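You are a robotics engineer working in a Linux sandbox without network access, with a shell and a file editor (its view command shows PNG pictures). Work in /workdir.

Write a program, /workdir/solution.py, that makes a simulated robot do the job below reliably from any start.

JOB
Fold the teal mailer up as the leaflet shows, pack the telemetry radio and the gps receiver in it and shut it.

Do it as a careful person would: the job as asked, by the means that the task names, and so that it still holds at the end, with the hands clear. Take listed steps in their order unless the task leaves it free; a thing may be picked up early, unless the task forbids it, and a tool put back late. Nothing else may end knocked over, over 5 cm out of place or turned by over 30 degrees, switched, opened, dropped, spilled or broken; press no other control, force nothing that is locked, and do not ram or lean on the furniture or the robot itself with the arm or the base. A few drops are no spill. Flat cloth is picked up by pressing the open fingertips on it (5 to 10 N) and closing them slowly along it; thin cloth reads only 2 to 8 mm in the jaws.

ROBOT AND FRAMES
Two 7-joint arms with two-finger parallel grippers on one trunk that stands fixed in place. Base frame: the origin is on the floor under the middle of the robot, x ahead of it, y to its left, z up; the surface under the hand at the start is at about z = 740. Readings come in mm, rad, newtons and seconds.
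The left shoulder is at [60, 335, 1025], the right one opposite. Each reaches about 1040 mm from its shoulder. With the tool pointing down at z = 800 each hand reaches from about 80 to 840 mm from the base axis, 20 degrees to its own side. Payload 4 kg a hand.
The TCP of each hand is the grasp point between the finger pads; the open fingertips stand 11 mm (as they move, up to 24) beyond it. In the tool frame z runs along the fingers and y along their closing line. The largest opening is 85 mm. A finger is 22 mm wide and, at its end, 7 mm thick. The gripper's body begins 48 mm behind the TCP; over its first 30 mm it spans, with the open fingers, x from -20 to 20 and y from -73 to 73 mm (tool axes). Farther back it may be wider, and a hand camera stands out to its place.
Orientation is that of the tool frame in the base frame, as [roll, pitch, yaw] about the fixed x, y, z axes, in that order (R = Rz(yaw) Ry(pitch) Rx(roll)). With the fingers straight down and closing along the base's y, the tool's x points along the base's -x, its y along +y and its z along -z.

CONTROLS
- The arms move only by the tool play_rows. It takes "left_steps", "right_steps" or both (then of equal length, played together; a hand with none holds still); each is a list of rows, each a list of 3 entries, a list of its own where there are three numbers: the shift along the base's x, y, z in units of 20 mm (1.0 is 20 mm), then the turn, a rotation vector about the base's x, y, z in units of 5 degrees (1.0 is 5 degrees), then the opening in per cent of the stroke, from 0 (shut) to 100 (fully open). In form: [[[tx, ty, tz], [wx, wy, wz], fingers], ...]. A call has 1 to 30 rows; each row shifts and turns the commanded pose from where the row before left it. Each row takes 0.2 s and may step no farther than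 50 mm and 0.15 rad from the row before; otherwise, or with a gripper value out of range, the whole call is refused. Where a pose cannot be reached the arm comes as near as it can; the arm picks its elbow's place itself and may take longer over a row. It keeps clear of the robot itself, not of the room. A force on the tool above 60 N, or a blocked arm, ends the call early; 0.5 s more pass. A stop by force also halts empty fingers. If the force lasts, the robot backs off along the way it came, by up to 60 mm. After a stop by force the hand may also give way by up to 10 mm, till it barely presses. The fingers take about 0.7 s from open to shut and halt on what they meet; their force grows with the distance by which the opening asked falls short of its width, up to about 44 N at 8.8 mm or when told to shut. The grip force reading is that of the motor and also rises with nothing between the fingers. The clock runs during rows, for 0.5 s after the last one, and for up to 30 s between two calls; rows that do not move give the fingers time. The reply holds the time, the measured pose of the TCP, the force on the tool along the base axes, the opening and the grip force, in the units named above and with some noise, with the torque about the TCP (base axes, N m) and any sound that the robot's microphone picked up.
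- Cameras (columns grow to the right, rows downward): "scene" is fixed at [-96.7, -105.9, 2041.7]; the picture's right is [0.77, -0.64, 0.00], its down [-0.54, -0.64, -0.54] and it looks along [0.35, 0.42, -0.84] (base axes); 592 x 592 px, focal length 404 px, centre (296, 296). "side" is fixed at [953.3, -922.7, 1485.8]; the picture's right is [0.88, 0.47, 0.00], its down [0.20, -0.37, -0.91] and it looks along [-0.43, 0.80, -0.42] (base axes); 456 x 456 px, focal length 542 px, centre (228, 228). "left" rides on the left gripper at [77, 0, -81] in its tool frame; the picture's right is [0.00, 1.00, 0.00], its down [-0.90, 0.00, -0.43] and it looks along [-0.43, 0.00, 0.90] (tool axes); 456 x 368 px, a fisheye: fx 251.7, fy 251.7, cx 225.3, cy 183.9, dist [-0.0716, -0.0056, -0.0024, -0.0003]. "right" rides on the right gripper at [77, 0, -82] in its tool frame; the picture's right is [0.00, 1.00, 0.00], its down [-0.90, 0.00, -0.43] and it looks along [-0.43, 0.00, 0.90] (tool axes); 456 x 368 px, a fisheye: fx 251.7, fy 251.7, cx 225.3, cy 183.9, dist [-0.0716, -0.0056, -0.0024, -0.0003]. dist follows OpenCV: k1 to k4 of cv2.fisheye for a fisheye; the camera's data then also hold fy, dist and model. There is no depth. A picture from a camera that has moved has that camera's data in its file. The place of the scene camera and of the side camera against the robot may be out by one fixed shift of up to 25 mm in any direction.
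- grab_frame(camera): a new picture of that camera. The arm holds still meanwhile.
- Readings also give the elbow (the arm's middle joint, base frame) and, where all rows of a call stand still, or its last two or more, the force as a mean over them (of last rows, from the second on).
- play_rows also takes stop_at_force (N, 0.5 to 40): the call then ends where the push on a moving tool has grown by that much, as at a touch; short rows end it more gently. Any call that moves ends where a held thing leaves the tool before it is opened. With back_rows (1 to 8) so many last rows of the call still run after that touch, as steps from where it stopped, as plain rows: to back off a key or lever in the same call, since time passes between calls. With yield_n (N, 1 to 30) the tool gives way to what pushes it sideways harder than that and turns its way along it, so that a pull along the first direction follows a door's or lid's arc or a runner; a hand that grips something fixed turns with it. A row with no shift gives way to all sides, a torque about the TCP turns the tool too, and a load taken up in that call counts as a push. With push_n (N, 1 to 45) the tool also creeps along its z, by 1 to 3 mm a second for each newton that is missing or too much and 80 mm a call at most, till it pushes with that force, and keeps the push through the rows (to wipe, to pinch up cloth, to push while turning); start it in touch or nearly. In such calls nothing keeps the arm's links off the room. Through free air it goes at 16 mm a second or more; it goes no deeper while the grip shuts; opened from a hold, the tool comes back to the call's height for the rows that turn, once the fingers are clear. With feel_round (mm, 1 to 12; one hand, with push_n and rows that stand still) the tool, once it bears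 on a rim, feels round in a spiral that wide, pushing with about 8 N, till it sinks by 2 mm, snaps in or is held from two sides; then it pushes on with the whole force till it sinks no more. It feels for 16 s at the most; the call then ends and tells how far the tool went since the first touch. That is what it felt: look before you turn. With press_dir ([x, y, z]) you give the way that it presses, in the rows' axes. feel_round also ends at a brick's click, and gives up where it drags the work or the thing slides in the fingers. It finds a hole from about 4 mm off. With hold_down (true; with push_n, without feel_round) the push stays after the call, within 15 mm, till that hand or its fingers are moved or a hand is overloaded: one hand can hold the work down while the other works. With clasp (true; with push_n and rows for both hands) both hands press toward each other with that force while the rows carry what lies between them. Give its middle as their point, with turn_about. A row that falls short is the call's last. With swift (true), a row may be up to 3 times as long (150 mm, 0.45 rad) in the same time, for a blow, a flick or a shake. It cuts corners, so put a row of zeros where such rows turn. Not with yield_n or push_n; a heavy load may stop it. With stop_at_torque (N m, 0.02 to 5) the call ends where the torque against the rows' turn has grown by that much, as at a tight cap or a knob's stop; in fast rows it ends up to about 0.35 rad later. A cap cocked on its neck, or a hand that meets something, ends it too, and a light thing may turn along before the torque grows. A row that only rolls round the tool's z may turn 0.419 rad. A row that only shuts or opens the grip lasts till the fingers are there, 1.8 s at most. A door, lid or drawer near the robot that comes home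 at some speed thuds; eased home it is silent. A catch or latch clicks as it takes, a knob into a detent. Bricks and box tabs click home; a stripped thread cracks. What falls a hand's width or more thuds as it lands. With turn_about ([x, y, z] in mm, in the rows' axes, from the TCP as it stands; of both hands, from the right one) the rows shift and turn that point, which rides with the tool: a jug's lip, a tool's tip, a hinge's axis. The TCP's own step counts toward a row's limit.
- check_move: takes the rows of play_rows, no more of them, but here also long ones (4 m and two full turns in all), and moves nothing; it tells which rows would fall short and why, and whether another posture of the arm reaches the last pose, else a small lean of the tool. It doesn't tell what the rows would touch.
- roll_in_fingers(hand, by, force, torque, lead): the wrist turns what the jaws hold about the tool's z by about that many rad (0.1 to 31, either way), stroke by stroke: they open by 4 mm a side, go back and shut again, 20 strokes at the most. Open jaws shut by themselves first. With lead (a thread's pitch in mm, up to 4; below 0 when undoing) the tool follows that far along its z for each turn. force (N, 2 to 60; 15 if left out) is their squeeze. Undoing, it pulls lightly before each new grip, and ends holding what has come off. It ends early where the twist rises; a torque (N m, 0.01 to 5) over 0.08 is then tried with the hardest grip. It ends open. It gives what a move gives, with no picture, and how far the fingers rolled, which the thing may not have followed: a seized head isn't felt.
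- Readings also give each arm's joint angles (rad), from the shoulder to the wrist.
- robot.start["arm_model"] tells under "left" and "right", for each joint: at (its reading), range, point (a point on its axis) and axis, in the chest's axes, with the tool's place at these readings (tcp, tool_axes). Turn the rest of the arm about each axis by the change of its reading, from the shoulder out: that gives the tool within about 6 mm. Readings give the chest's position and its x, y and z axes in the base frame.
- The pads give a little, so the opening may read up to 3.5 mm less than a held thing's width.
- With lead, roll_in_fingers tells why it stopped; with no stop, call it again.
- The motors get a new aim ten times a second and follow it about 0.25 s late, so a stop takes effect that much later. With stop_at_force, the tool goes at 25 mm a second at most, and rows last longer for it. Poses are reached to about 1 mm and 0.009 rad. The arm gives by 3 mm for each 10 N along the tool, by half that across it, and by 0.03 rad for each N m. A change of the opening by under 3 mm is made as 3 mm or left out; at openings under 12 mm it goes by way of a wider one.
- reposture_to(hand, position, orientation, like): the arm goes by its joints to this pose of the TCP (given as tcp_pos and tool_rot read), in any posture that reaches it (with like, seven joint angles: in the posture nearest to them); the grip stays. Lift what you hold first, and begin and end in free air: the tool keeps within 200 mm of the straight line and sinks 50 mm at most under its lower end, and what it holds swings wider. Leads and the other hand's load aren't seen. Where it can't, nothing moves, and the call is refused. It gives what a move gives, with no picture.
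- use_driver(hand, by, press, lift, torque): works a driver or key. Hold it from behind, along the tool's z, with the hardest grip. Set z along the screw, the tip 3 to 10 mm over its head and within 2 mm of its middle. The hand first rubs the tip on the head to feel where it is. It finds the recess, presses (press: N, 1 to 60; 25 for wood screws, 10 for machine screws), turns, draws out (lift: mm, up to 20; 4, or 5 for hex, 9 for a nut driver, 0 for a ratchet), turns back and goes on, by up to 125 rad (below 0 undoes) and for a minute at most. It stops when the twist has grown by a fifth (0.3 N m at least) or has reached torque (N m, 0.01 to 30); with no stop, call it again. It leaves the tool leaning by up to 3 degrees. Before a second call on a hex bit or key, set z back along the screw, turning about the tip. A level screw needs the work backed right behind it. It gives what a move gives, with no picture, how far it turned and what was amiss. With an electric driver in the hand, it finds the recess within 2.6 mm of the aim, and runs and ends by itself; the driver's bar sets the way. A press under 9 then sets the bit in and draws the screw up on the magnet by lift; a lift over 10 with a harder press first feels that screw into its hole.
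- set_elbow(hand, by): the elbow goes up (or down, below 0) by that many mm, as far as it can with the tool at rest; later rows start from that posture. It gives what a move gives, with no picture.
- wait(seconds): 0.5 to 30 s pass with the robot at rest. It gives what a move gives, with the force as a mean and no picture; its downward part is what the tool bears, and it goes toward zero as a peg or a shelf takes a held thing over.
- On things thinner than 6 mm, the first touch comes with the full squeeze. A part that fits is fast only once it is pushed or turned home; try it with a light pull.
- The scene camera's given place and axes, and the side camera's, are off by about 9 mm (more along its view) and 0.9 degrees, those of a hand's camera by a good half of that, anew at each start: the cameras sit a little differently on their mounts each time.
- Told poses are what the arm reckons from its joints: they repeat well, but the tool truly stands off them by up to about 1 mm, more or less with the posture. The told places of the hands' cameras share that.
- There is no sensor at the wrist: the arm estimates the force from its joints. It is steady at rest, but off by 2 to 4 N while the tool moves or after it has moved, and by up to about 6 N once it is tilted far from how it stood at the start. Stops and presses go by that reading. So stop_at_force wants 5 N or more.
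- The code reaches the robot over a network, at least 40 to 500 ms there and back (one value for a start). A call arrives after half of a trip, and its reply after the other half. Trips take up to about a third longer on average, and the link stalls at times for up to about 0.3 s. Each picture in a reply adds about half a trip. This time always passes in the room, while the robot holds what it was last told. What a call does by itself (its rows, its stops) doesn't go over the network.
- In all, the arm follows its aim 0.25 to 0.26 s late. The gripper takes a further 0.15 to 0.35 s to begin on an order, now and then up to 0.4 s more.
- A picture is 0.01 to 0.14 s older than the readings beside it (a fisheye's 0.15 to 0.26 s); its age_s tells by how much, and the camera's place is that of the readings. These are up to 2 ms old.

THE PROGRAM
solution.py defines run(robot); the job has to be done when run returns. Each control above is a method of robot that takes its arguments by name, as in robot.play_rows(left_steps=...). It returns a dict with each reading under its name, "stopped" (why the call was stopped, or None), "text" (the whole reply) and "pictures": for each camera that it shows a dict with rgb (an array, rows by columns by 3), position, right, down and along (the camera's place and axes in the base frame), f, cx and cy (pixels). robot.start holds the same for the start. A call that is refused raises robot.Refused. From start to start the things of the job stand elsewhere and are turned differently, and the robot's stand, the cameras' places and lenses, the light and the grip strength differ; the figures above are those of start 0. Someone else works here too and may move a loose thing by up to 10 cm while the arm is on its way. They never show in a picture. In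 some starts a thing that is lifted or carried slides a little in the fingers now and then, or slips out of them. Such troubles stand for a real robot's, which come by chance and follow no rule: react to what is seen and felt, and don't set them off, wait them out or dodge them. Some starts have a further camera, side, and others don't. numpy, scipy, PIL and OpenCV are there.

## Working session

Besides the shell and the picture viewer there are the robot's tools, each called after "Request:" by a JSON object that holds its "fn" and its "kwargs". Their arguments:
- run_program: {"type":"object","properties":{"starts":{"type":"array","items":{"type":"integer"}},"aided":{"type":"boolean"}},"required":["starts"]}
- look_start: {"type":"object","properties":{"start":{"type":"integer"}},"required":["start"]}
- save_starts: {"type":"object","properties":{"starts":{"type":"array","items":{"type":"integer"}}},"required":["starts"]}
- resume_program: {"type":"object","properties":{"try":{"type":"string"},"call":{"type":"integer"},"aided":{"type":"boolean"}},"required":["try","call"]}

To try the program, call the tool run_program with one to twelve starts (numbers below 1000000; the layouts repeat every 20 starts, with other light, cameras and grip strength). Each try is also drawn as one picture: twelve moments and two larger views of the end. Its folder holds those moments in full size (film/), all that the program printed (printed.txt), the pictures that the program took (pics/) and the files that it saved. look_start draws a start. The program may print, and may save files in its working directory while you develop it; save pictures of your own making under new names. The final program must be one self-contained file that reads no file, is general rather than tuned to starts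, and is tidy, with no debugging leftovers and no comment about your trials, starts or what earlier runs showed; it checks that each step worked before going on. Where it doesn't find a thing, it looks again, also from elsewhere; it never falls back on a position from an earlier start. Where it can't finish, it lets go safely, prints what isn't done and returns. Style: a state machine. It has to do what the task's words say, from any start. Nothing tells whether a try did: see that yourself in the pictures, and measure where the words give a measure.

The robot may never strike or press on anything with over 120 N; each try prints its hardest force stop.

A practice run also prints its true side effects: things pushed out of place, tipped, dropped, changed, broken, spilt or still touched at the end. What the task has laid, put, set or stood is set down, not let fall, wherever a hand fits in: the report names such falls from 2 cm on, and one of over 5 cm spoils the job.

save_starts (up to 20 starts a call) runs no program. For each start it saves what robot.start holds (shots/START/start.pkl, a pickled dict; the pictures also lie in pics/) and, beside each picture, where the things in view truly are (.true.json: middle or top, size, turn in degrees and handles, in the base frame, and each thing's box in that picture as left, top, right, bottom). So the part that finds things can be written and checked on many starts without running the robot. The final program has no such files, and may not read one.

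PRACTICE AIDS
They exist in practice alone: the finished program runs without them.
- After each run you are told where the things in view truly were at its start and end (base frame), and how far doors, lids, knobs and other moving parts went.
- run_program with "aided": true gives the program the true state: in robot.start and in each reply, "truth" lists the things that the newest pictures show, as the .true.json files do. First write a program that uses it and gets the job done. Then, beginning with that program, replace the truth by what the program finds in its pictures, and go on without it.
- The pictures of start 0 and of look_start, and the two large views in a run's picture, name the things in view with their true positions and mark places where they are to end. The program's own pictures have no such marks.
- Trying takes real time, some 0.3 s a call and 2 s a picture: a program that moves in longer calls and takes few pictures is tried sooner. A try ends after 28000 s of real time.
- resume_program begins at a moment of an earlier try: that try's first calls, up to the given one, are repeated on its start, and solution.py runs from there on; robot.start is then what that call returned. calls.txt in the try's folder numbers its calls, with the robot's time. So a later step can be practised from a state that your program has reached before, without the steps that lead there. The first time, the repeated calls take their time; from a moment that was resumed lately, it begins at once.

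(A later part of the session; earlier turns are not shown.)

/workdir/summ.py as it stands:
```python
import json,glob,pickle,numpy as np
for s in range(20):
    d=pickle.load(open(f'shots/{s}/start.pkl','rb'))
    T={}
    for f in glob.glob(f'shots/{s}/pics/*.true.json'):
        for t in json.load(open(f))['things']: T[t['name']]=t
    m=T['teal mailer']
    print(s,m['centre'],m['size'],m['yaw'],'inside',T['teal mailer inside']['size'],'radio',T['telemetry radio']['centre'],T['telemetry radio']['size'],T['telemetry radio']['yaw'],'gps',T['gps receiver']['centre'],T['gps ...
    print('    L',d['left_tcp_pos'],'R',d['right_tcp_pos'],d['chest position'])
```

View /workdir/v/scenes0.png

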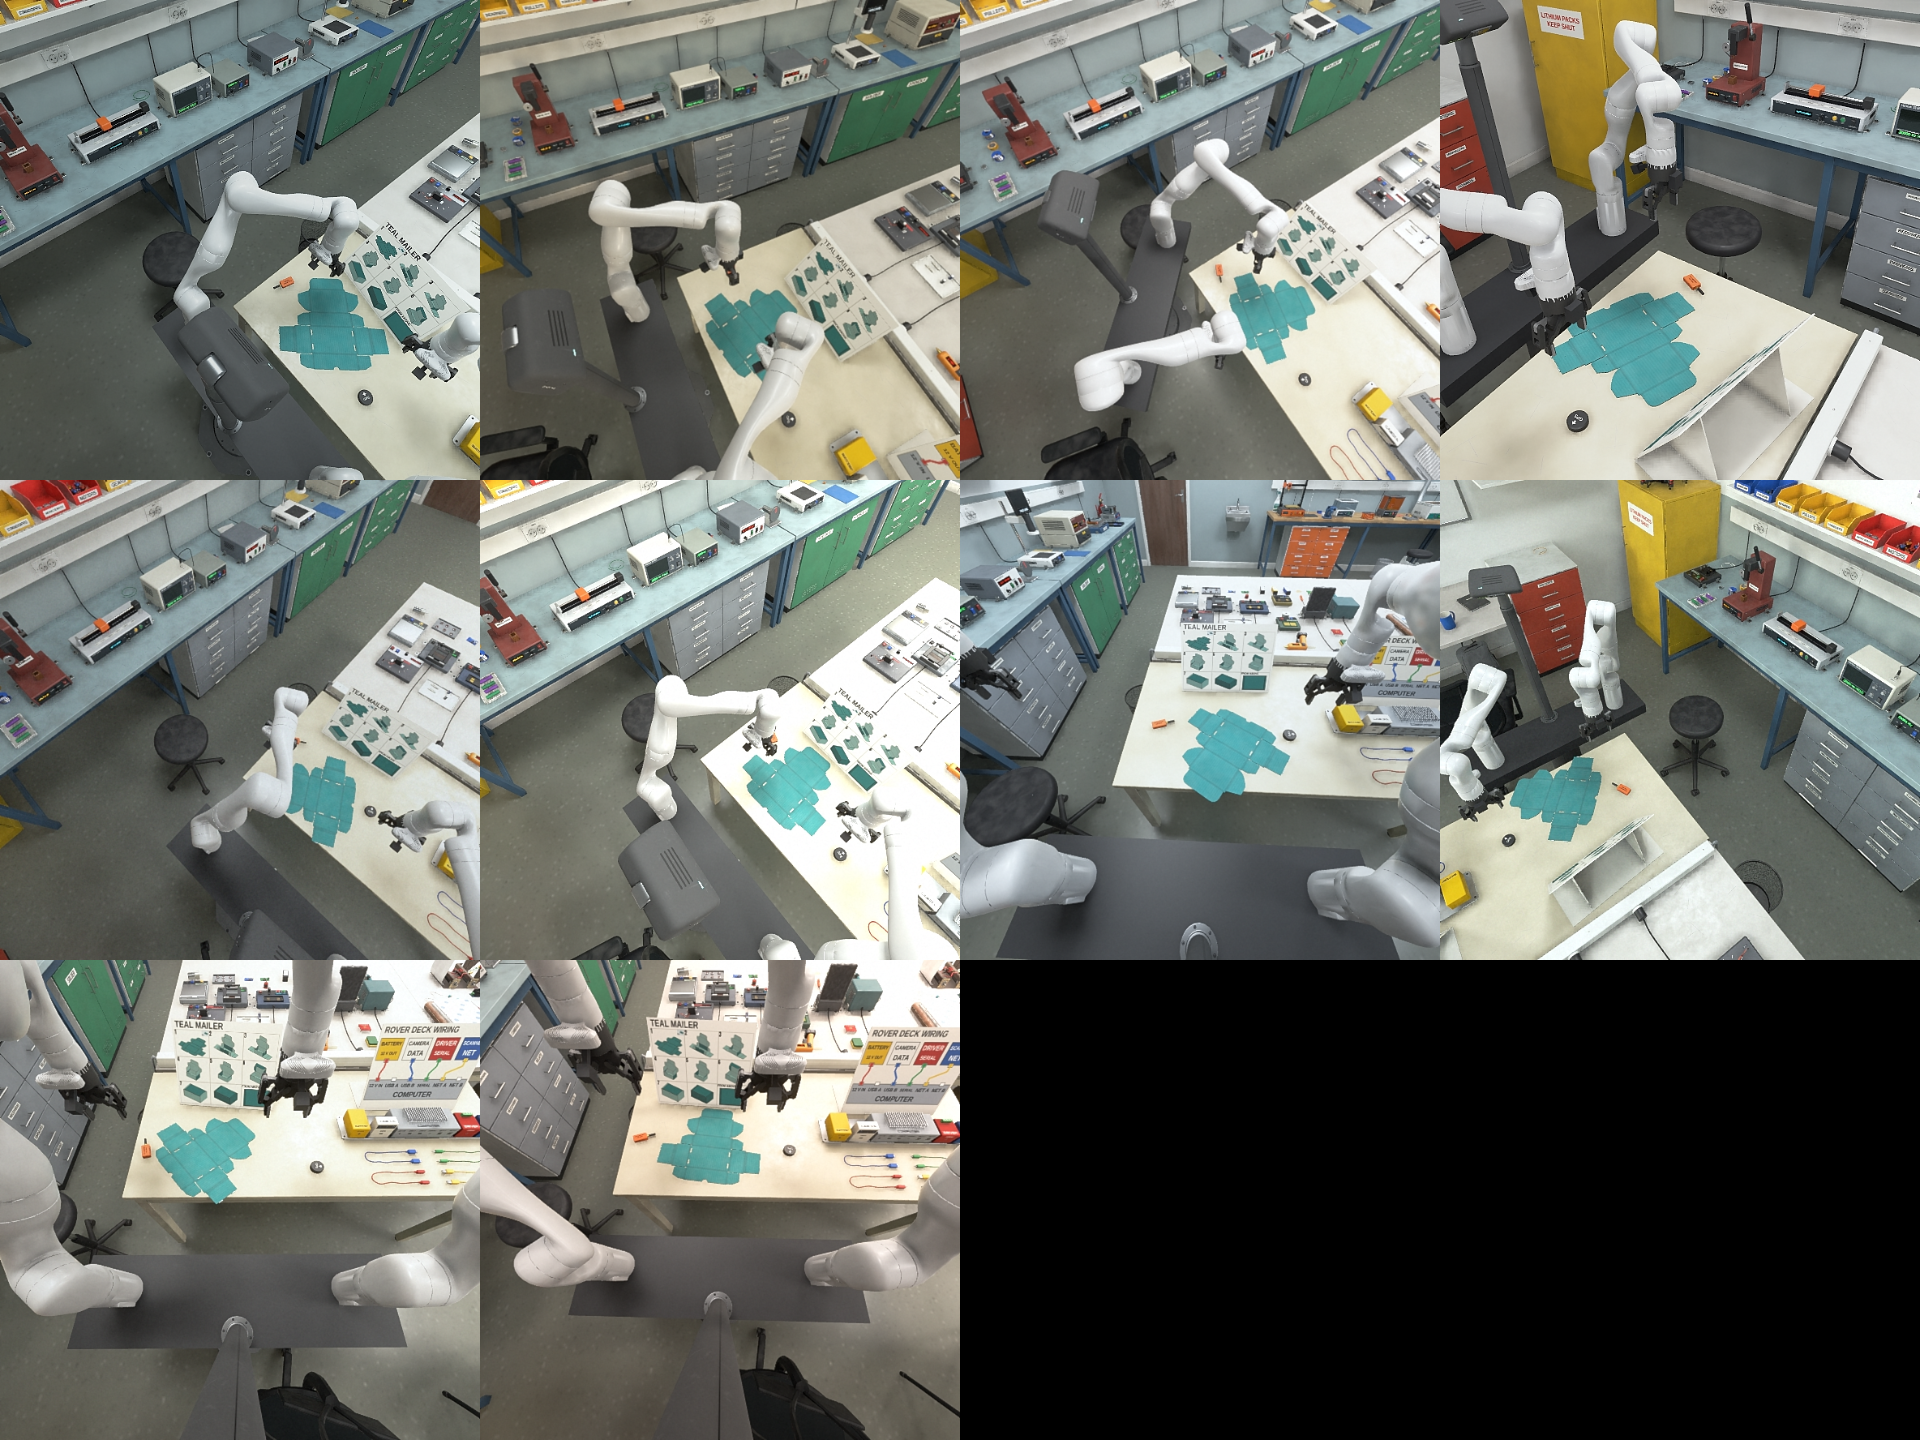

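View /workdir/v/h0.png

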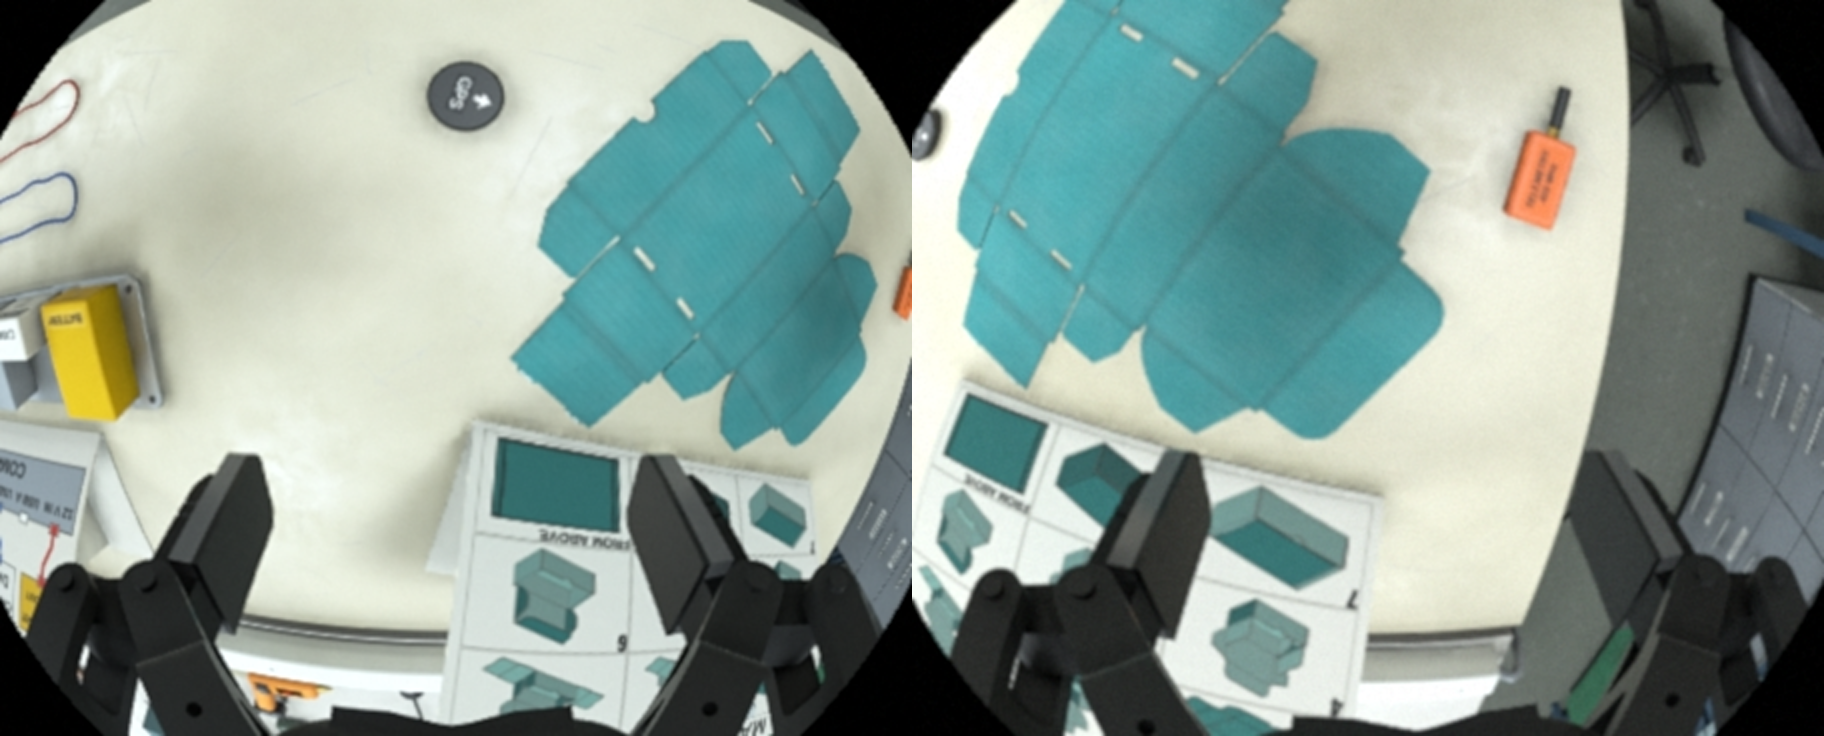

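View /workdir/v/scenes1.png

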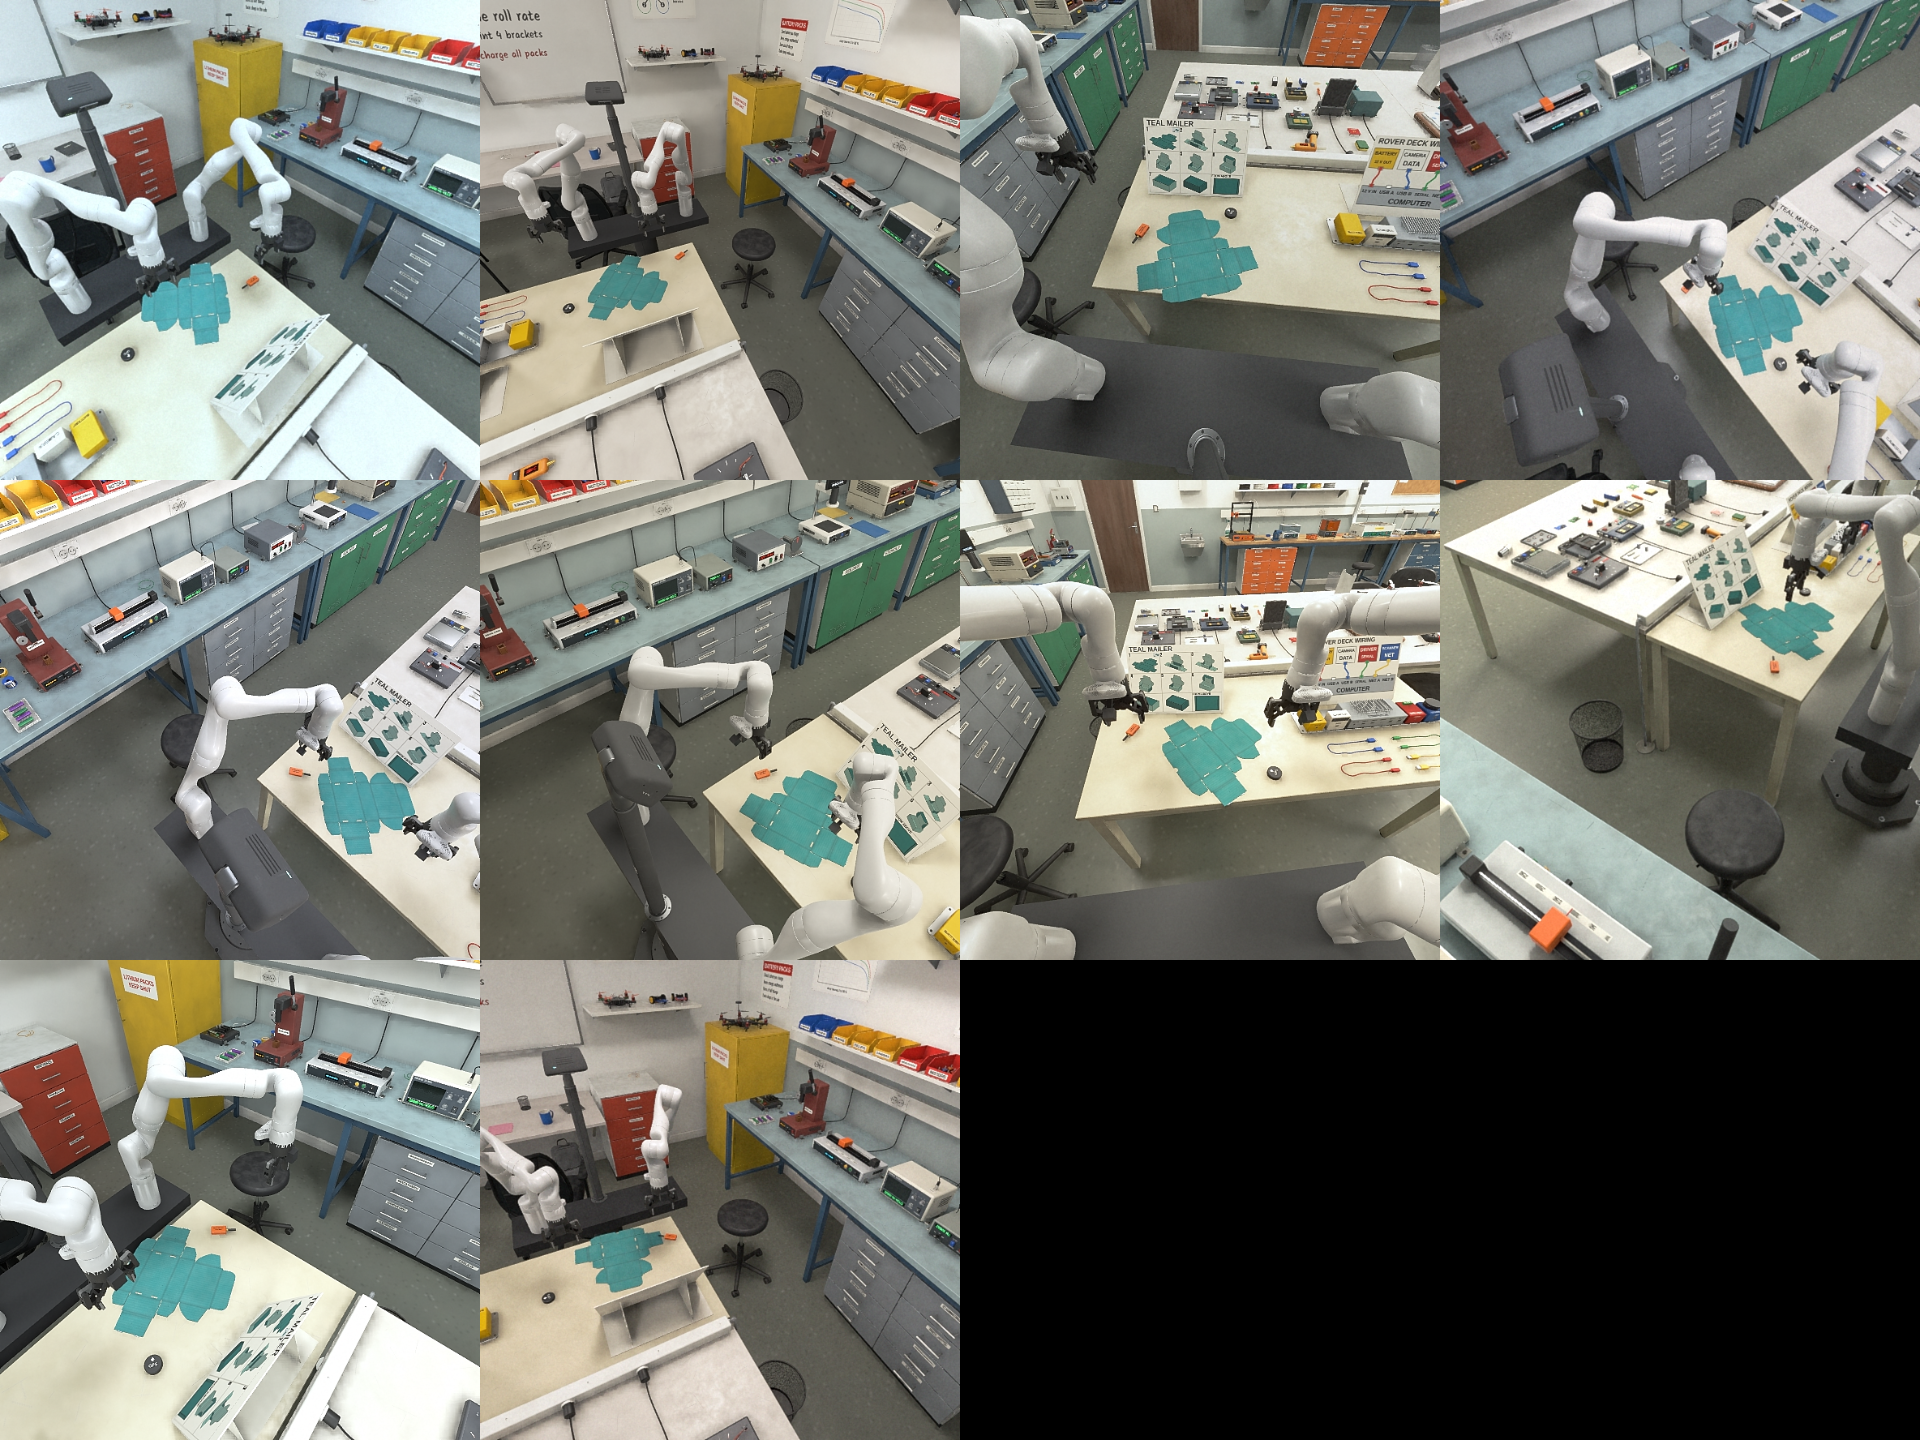

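```bash
cd /workdir; python3 - <<'E'
import json,glob,numpy as np
# local geometry of the parts, averaged over starts
P={}
for s in range(20):
    T={}
    for f in glob.glob(f'shots/{s}/pics/*.true.json'):
        for t in json.load(open(f))['things']: T[t['name']]=t
    m=T['teal mailer']
    if 'leaflet' in T: print(T['leaflet'])
    c=np.array(m['centre']);
    # refine yaw
    a=np.radians(m['yaw'])
    if 'teal mailer tuck flap' in T:
        d=np.array(T['teal mailer tuck flap']['centre'])-c
        a2=np.arctan2(d[1],d[0])-np.pi/2
        a=a2
    R=np.array([[np.cos(a),-np.sin(a),0],[np.sin(a),np.cos(a),0],[0,0,1]])
    for n,t in T.items():
        if 'pivot' in t:
            P.setdefault(n,[]).append(np.r_[(np.array(t['centre'])-c)@R,(np.array(t['pivot'])-c)@R,np.array(t['axis'])@R,(np.array(t.get('handles',[t['centre']])[0])-c)@R,t['now'],t['shut_open']])
np.set_printoptions(precision=1,suppress=True,linewidth=200)
for n,v in sorted(P.items()): print(n.ljust(32),len(v),np.mean(v,0))
E
```

```text
{'name': 'leaflet', 'centre': [821.0, 349.0, 873.0], 'size': [420.0, 193.0, 265.0], 'yaw': -42.0, 'tilt': 0, 'foot_top_z': [740.0, 1005.0], 'box': [200, 184, 466, 398]}
{'name': 'leaflet', 'centre': [790.0, 38.0, 873.0], 'size': [420.0, 193.0, 265.0], 'yaw': -92.0, 'tilt': 0, 'foot_top_z': [740.0, 1005.0], 'box': [-29, 195, 125, 377]}
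teal mailer back wall            17 [-0.  83.7  0.   0.  53.9  0.   1.   0.   0.  -0.  83.7  0.   0.  90.   0. ]
teal mailer front wall           15 [  0.1 -83.3   0.    0.  -54.1   0.   -1.   -0.    0.    0.1 -83.3   0.    0.   90.    0. ]
teal mailer left back ear        15 [-108.9   82.     0.   -85.2   84.1    0.    -0.     1.     0.  -127.1   77.8    0.     0.    90.     0. ]
teal mailer left front ear       15 [-108.6  -82.2    0.   -84.8  -84.2    0.    -0.     1.     0.  -126.9  -78.5    0.     0.    90.     0. ]
teal mailer left inner wall      16 [-183.2   -0.2    0.  -154.3   -0.     0.    -0.     1.     0.  -204.5   -0.3    0.     0.    90.     0. ]
teal mailer left lid wing        13 [ -98.8  165.9    0.   -77.1  163.7    0.    -0.     1.     0.  -119.3  176.7    0.     0.    90.     0. ]
teal mailer left outer wall      18 [-118.1   -0.2    0.   -88.4   -0.2    0.    -0.     1.     0.  -118.1   -0.2    0.     0.    90.     0. ]
teal mailer left wall top        16 [-151.    -0.3    0.  -147.2   -0.1    0.    -0.     1.     0.  -151.    -0.3    0.     0.    90.     0. ]
teal mailer lid                  14 [  0.  165.4   0.   -0.  112.9   0.    1.    0.    0.    0.  165.4   0.    0.   90.    0. ]
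teal mailer right back ear       14 [108.5  82.4   0.   84.7  84.5   0.    0.   -1.    0.  126.9  78.5   0.    0.   90.    0. ]
teal mailer right front ear      16 [108.7 -82.    0.   85.2 -84.2   0.    0.   -1.    0.  127.1 -78.1   0.    0.   90.    0. ]
teal mailer right inner wall     14 [183.1   0.1   0.  154.    0.2   0.    0.   -1.    0.  204.3   0.2   0.    0.   90.    0. ]
teal mailer right lid wing       11 [ 98.6 165.9   0.   76.9 163.6   0.   -0.   -1.    0.  118.9 177.    0.    0.   90.    0. ]
teal mailer right outer wall     16 [117.9   0.1   0.   88.3   0.2   0.    0.   -1.    0.  117.9   0.1   0.    0.   90.    0. ]
teal mailer right wall top       13 [150.8   0.3   0.  147.3   0.1   0.    0.   -1.    0.  150.8   0.3   0.    0.   90.    0. ]
teal mailer tuck flap            11 [  0.  243.5   0.    0.  217.5   0.    1.    0.    0.   -0.1 261.6   0.    0.   90.    0. ]
```

```bash
cd /workdir; cat > solution.py <<'E'
import numpy as np, pickle, os, sys
from scipy.spatial.transform import Rotation as Rot
def run(robot):
    print(os.getcwd(), os.listdir('.'), os.path.exists('/workdir/summ.py'))
    st={'r':robot.start}
    def pose(h):
        r=st['r']; return np.array(r[h+'_tcp_pos']),Rot.from_euler('xyz',r[h+'_tool_rot'])
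    def move(h,p,R,g=100):
        p0,R0=pose(h); d=np.array(p)-p0; w=(R*R0.inv()).as_rotvec()
        n=int(max(np.linalg.norm(d)/40,np.linalg.norm(w)/0.13,1))+1
        rows=[[list(d/n/20),list(np.degrees(w)/n/5),g]]*n
        while rows:
            r=robot.play_rows(**{h+'_steps':rows[:30]}); rows=rows[30:]; st['r']=r
        print(h,np.round(p),r[h+'_tcp_pos'],r['stopped'],list(r['pictures']),r['time_s'])
        return r
    down=Rot.from_euler('xyz',[np.pi,0,np.pi])
    out=[]
    def snap(h):
        r=robot.grab_frame(camera=h); out.append((r['pictures'][h],pose(h)[0],pose(h)[1].as_matrix()))
        return r
    move('right',[400,-400,1050],down)
    tilt=Rot.from_euler('y',-40,degrees=True)*down
    for y in (160,30,-100):
        for z,x in ((930,640),(830,600)):
            r=move('left',[x,y,z],tilt,100); r2=snap('left')
    print(r['text']); print(r2['text']); print(r2.keys())
    for p in ([433,-46],[540,80],[350,50],[560,-130],[420,-130]):
        move('left',[p[0]-10,p[1],880],down,100); snap('left')
    move('left',[430,255,820],down,100); snap('left')
    move('left',[430,255,820],down,0); snap('left')
    move('left',[430,255,820],down,50); snap('left')
    move('right',[350,-260,820],down,100); snap('right')
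    pickle.dump(out,open('snaps.pkl','wb'))
E
```

```text
(no output)
```

Request:
{"fn": "run_program", "kwargs": {"starts": [0], "aided": true}}

```text
start 0: the program ran to its end; ended at 30 s after 31 calls; force stops 0; side effects: none; picture: runs/002_start0/film.png
truly, at the start (base frame, mm): teal mailer middle [433.0, -46.0, 741.0], turned -42.0 degrees; telemetry radio middle [450.0, 255.0, 748.0], turned 165.0 degrees; teal mailer inside top [436.0, -43.0, 743.0], turned -42.0 degrees; gps receiver middle [362.0, -260.0, 748.0], turned -20.0 degrees; teal mailer left lid wing middle [470.0, 143.0, 741.0], turned to 0.0 degrees (shut 90.0, open 0.0); teal mailer tuck flap middle [596.0, 135.0, 741.0], turned to -0.0 degrees (shut 90.0, open 0.0); teal mailer lid middle [544.0, 77.0, 741.0], turned to -0.0 degrees (shut 90.0, open 0.0); teal mailer left back ear middle [407.0, 87.0, 741.0], turned to 0.0 degrees (shut 90.0, open 0.0); teal mailer back wall middle [489.0, 16.0, 741.0], turned to -0.0 degrees (shut 90.0, open 0.0); teal mailer right lid wing middle [617.0, 11.0, 741.0], turned to 0.0 degrees (shut 90.0, open 0.0); teal mailer right front ear middle [459.0, -180.0, 741.0], turned to -0.0 degrees (shut 90.0, open 0.0); teal mailer right inner wall middle [570.0, -169.0, 741.0], turned to 0.0 degrees (shut 90.0, open 0.0); teal mailer right wall top middle [546.0, -147.0, 741.0], turned to 0.0 degrees (shut 90.0, open 0.0); teal mailer left outer wall middle [345.0, 32.0, 741.0], turned to -0.0 degrees (shut 90.0, open 0.0); teal mailer right outer wall middle [521.0, -125.0, 741.0], turned to -0.0 degrees (shut 90.0, open 0.0); teal mailer right back ear middle [569.0, -58.0, 741.0], turned to 0.0 degrees (shut 90.0, open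 0.0)
truly, at the end (base frame, mm): teal mailer middle [433.0, -46.0, 741.0], turned -42.0 degrees; telemetry radio middle [450.0, 255.0, 748.0], turned 165.0 degrees; teal mailer inside top [436.0, -43.0, 743.0], turned -42.0 degrees; gps receiver middle [362.0, -260.0, 748.0], turned -20.0 degrees; teal mailer left lid wing middle [470.0, 143.0, 741.0], turned to 0.0 degrees (shut 90.0, open 0.0); teal mailer right front ear middle [459.0, -180.0, 741.0], turned to -0.0 degrees (shut 90.0, open 0.0); teal mailer front wall middle [378.0, -108.0, 741.0], turned to 0.0 degrees (shut 90.0, open 0.0); teal mailer left back ear middle [407.0, 87.0, 741.0], turned to 0.0 degrees (shut 90.0, open 0.0); teal mailer tuck flap middle [596.0, 135.0, 741.0], turned to -0.0 degrees (shut 90.0, open 0.0); teal mailer lid middle [544.0, 77.0, 741.0], turned to -0.0 degrees (shut 90.0, open 0.0); teal mailer right outer wall middle [521.0, -125.0, 741.0], turned to -0.0 degrees (shut 90.0, open 0.0); teal mailer left inner wall middle [297.0, 76.0, 741.0], turned to 0.0 degrees (shut 90.0, open 0.0); teal mailer right wall top middle [546.0, -147.0, 741.0], turned to 0.0 degrees (shut 90.0, open 0.0); teal mailer left wall top middle [321.0, 54.0, 741.0], turned to 0.0 degrees (shut 90.0, open 0.0); teal mailer left front ear middle [297.0, -35.0, 741.0], turned to -0.0 degrees (shut 90.0, open 0.0); teal mailer right inner wall middle [570.0, -169.0, 741.0], turned to 0.0 degrees (shut 90.0, open 0.0)
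truly, parts that move: teal mailer left lid wing turns from 90 (shut) to 0 (open) degrees: 0 at the start, 0 to 0 on the way, 0 at the end; teal mailer tuck flap turns from 90 (shut) to 0 (open) degrees: -0 at the start, -0 to -0 on the way, -0 at the end; teal mailer lid turns from 90 (shut) to 0 (open) degrees: -0 at the start, -0 to -0 on the way, -0 at the end; teal mailer left back ear turns from 90 (shut) to 0 (open) degrees: 0 at the start, 0 to 0 on the way, 0 at the end; teal mailer back wall turns from 90 (shut) to 0 (open) degrees: -0 at the start, -0 to -0 on the way, -0 at the end; teal mailer right lid wing turns from 90 (shut) to 0 (open) degrees: 0 at the start, 0 to 0 on the way, 0 at the end; teal mailer right front ear turns from 90 (shut) to 0 (open) degrees: -0 at the start, -0 to -0 on the way, -0 at the end; teal mailer right inner wall turns from 90 (shut) to 0 (open) degrees: 0 at the start, 0 to 0 on the way, 0 at the end
/workdir/runs/002_start0 ['.link', 'solution.py', 'printed.txt', 'pics'] True
right [ 400 -400 1050] [399.8, -400.7, 1049.6] None [] 1.5
left [640 160 930] [639.8, 159.9, 929.5] None [] 3.5
left [600 160 830] [600.8, 159.3, 830.1] None [] 5.6
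left [640  30 930] [639.0, 30.9, 929.2] None [] 7.7
left [600  30 830] [600.0, 29.1, 830.7] None [] 9.1
left [ 640 -100  930] [640.0, -99.6, 930.1] None [] 11.0
left [ 600 -100  830] [600.6, -99.5, 830.7] None [] 12.4
time_s: 12.4
left_tcp_pos: [600.6, -99.5, 830.7]
left_tool_rot: [-3.134, 0.7, -3.136]
left_contact_force: [-1.5, 0.6, 2.1]
left_moment: [-0.01, 0.03, 0.1]
left_width: 85.3
left_finger_force: 0.1
left_joint angles: [0.81, 0.897, -0.152, 1.466, 1.23, 0.679, 1.292]
left_elbow: [289.9, 96.0, 1287.9]
right_tcp_pos: [400.1, -400.3, 1049.6]
right_tool_rot: [3.14, 0.0, 3.141]
right_contact_force: [-0.3, -1.0, -0.6]
right_moment: [0.12, -0.07, 0.09]
right_width: 85.3
right_finger_force: 0.0
right_joint angles: [-1.223, 0.637, -1.696, 1.709, 0.632, 1.534, 2.609]
right_elbow: [131.8, -565.1, 1367.0]
left joints allow a turn about the tool's z of: [1.745, -6.109]
chest position: [0.1, -0.1, 1024.9]
chest axes: [[1.0, 0.0, 0.0], [0.0, 1.0, 0.0], [0.0, 0.0, 1.0]]
taken
dict_keys(['stopped', 'text', 'taken', 'truth', 'pictures'])
left [423 -46 880] [423.1, -46.9, 879.6] None [] 14.4
left [530  80 880] [530.3, 80.8, 879.9] None [] 16.1
left [340  50 880] [339.1, 49.5, 879.8] None [] 17.9
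left [ 550 -130  880] [550.2, -129.7, 879.4] None [] 20.1
left [ 410 -130  880] [409.9, -129.6, 880.7] None [] 21.7
left [430 255 820] [429.6, 255.3, 820.0] None [] 24.5
left [430 255 820] [430.3, 253.8, 819.9] None [] 26.1
left [430 255 820] [429.7, 255.6, 819.7] None [] 27.8
right [ 350 -260  820] [349.6, -260.4, 820.4] None [] 30.0
```

```bash
cd /workdir; ls runs/002_start0 runs/002_start0/pics; head -8 runs/002_start0/calls.txt; python3 - <<'E'
import pickle,cv2,numpy as np
S=pickle.load(open('runs/002_start0/snaps.pkl','rb'))
ims=[cv2.resize(cv2.rotate(s[0]['rgb'][:,:,::-1].copy(),cv2.ROTATE_180),None,fx=1.4,fy=1.4,interpolation=cv2.INTER_CUBIC) for s in S]
cv2.imwrite('v/a.png',np.vstack([np.hstack(ims[0:6:2]),np.hstack(ims[1:6:2])]))
E
```

```text
runs/002_start0:
calls.txt
film
film.png
pics
printed.txt
snaps.pkl
solution.py

runs/002_start0/pics:
000_left.json
000_left.png
000_right.json
000_right.png
000_scene.json
000_scene.png
000_side.json
000_side.png
003_left.json
003_left.png
006_left.json
006_left.png
008_left.json
008_left.png
010_left.json
010_left.png
013_left.json
013_left.png
015_left.json
015_left.png
017_left.json
017_left.png
020_left.json
020_left.png
022_left.json
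022_left.png
024_left.json
024_left.png
027_left.json
027_left.png
029_left.json
029_left.png
031_left.json
031_left.png
034_left.json
034_left.png
036_right.json
036_right.png
1 1.5 s play_rows
2 3.5 s play_rows
3 3.6 s grab_frame
4 5.6 s play_rows
5 5.7 s grab_frame
6 7.7 s play_rows
7 7.8 s grab_frame
8 9.1 s play_rows
```

View /workdir/v/a.png

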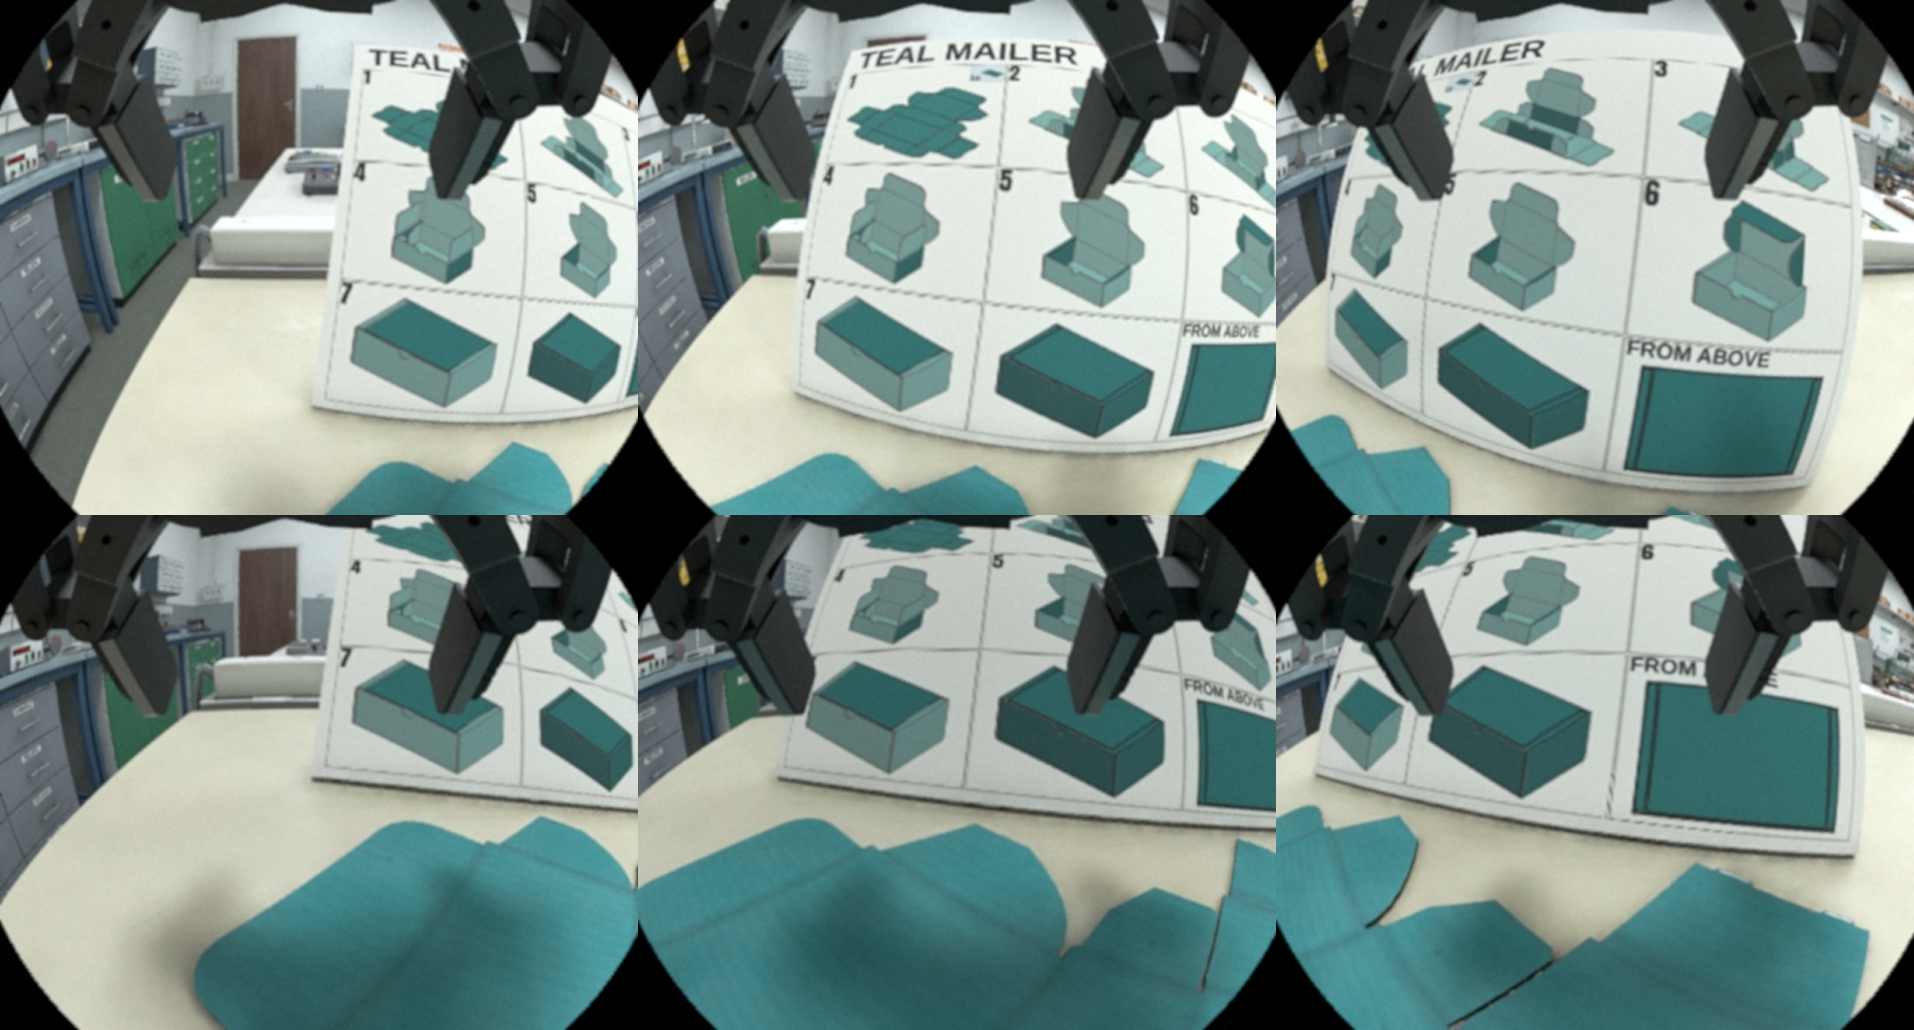

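```bash
cd /workdir; cat > camlib.py <<'E'
import numpy as np,cv2,json
def project(c,P):
    d=np.asarray(P,float)-np.asarray(c['position'])
    x=d@np.asarray(c['right']);y=d@np.asarray(c['down']);z=d@np.asarray(c['along'])
    if c.get('model')=='fisheye':
        r=np.hypot(x,y)+1e-9;t=np.arctan2(r,z);k=c['dist'];t2=t*t
        s=t*(1+t2*(k[0]+t2*(k[1]+t2*(k[2]+t2*k[3]))))/r
        s=np.where(t>1.3,1e3,s)
        return np.stack([c['cx']+c['f']*x*s,c['cy']+c.get('fy',c['f'])*y*s],-1)
    return np.stack([c['cx']+c['f']*x/z,c['cy']+c['f']*y/z],-1)
def load(png):
    c=json.load(open(png[:-4]+'.json'));c['rgb']=cv2.imread(png)[:,:,::-1].copy();return c
def rect(c,o,ex,ey,xr,yr,s):
    xs=np.arange(xr[0],xr[1],1/s);ys=np.arange(yr[1],yr[0],-1/s)
    X,Y=np.meshgrid(xs,ys);P=np.asarray(o)+X[...,None]*np.asarray(ex)+Y[...,None]*np.asarray(ey)
    uv=project(c,P).astype(np.float32)
    return cv2.remap(c['rgb'],uv[...,0],uv[...,1],cv2.INTER_CUBIC)
E
python3 - <<'E'
import pickle,cv2,numpy as np
from camlib import *
S=pickle.load(open('runs/002_start0/snaps.pkl','rb'))
a=np.radians(-41.9);ex=[np.cos(a),np.sin(a),0];ey=[-np.sin(a),np.cos(a),0]
s=3.5
im=rect(S[6][0],[433,-46,743],ex,ey,(-240,240),(-130,290),s)[:,:,::-1].copy()
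for x in range(-240,240,20):
    cv2.line(im,(int((x+240)*s),0),(int((x+240)*s),2000),(0,0,255) if x%100==0 else (200,200,200),1); cv2.putText(im,str(x),(int((x+240)*s)+2,12),0,0.4,(0,0,255))
for y in range(-120,290,20):
    cv2.line(im,(0,int((290-y)*s)),(2000,int((290-y)*s)),(0,0,255) if y%100==0 else (200,200,200),1); cv2.putText(im,str(y),(2,int((290-y)*s)-2),0,0.4,(0,0,255))
cv2.imwrite('v/a.png',im)
ims=[cv2.rotate(s[0]['rgb'][:,:,::-1].copy(),cv2.ROTATE_180) for s in S]
cv2.imwrite('v/b.png',cv2.resize(np.vstack([np.hstack(ims[7:11]),np.hstack(ims[11:15])]),None,fx=1,fy=1))
E
```

```text
(no output)
```

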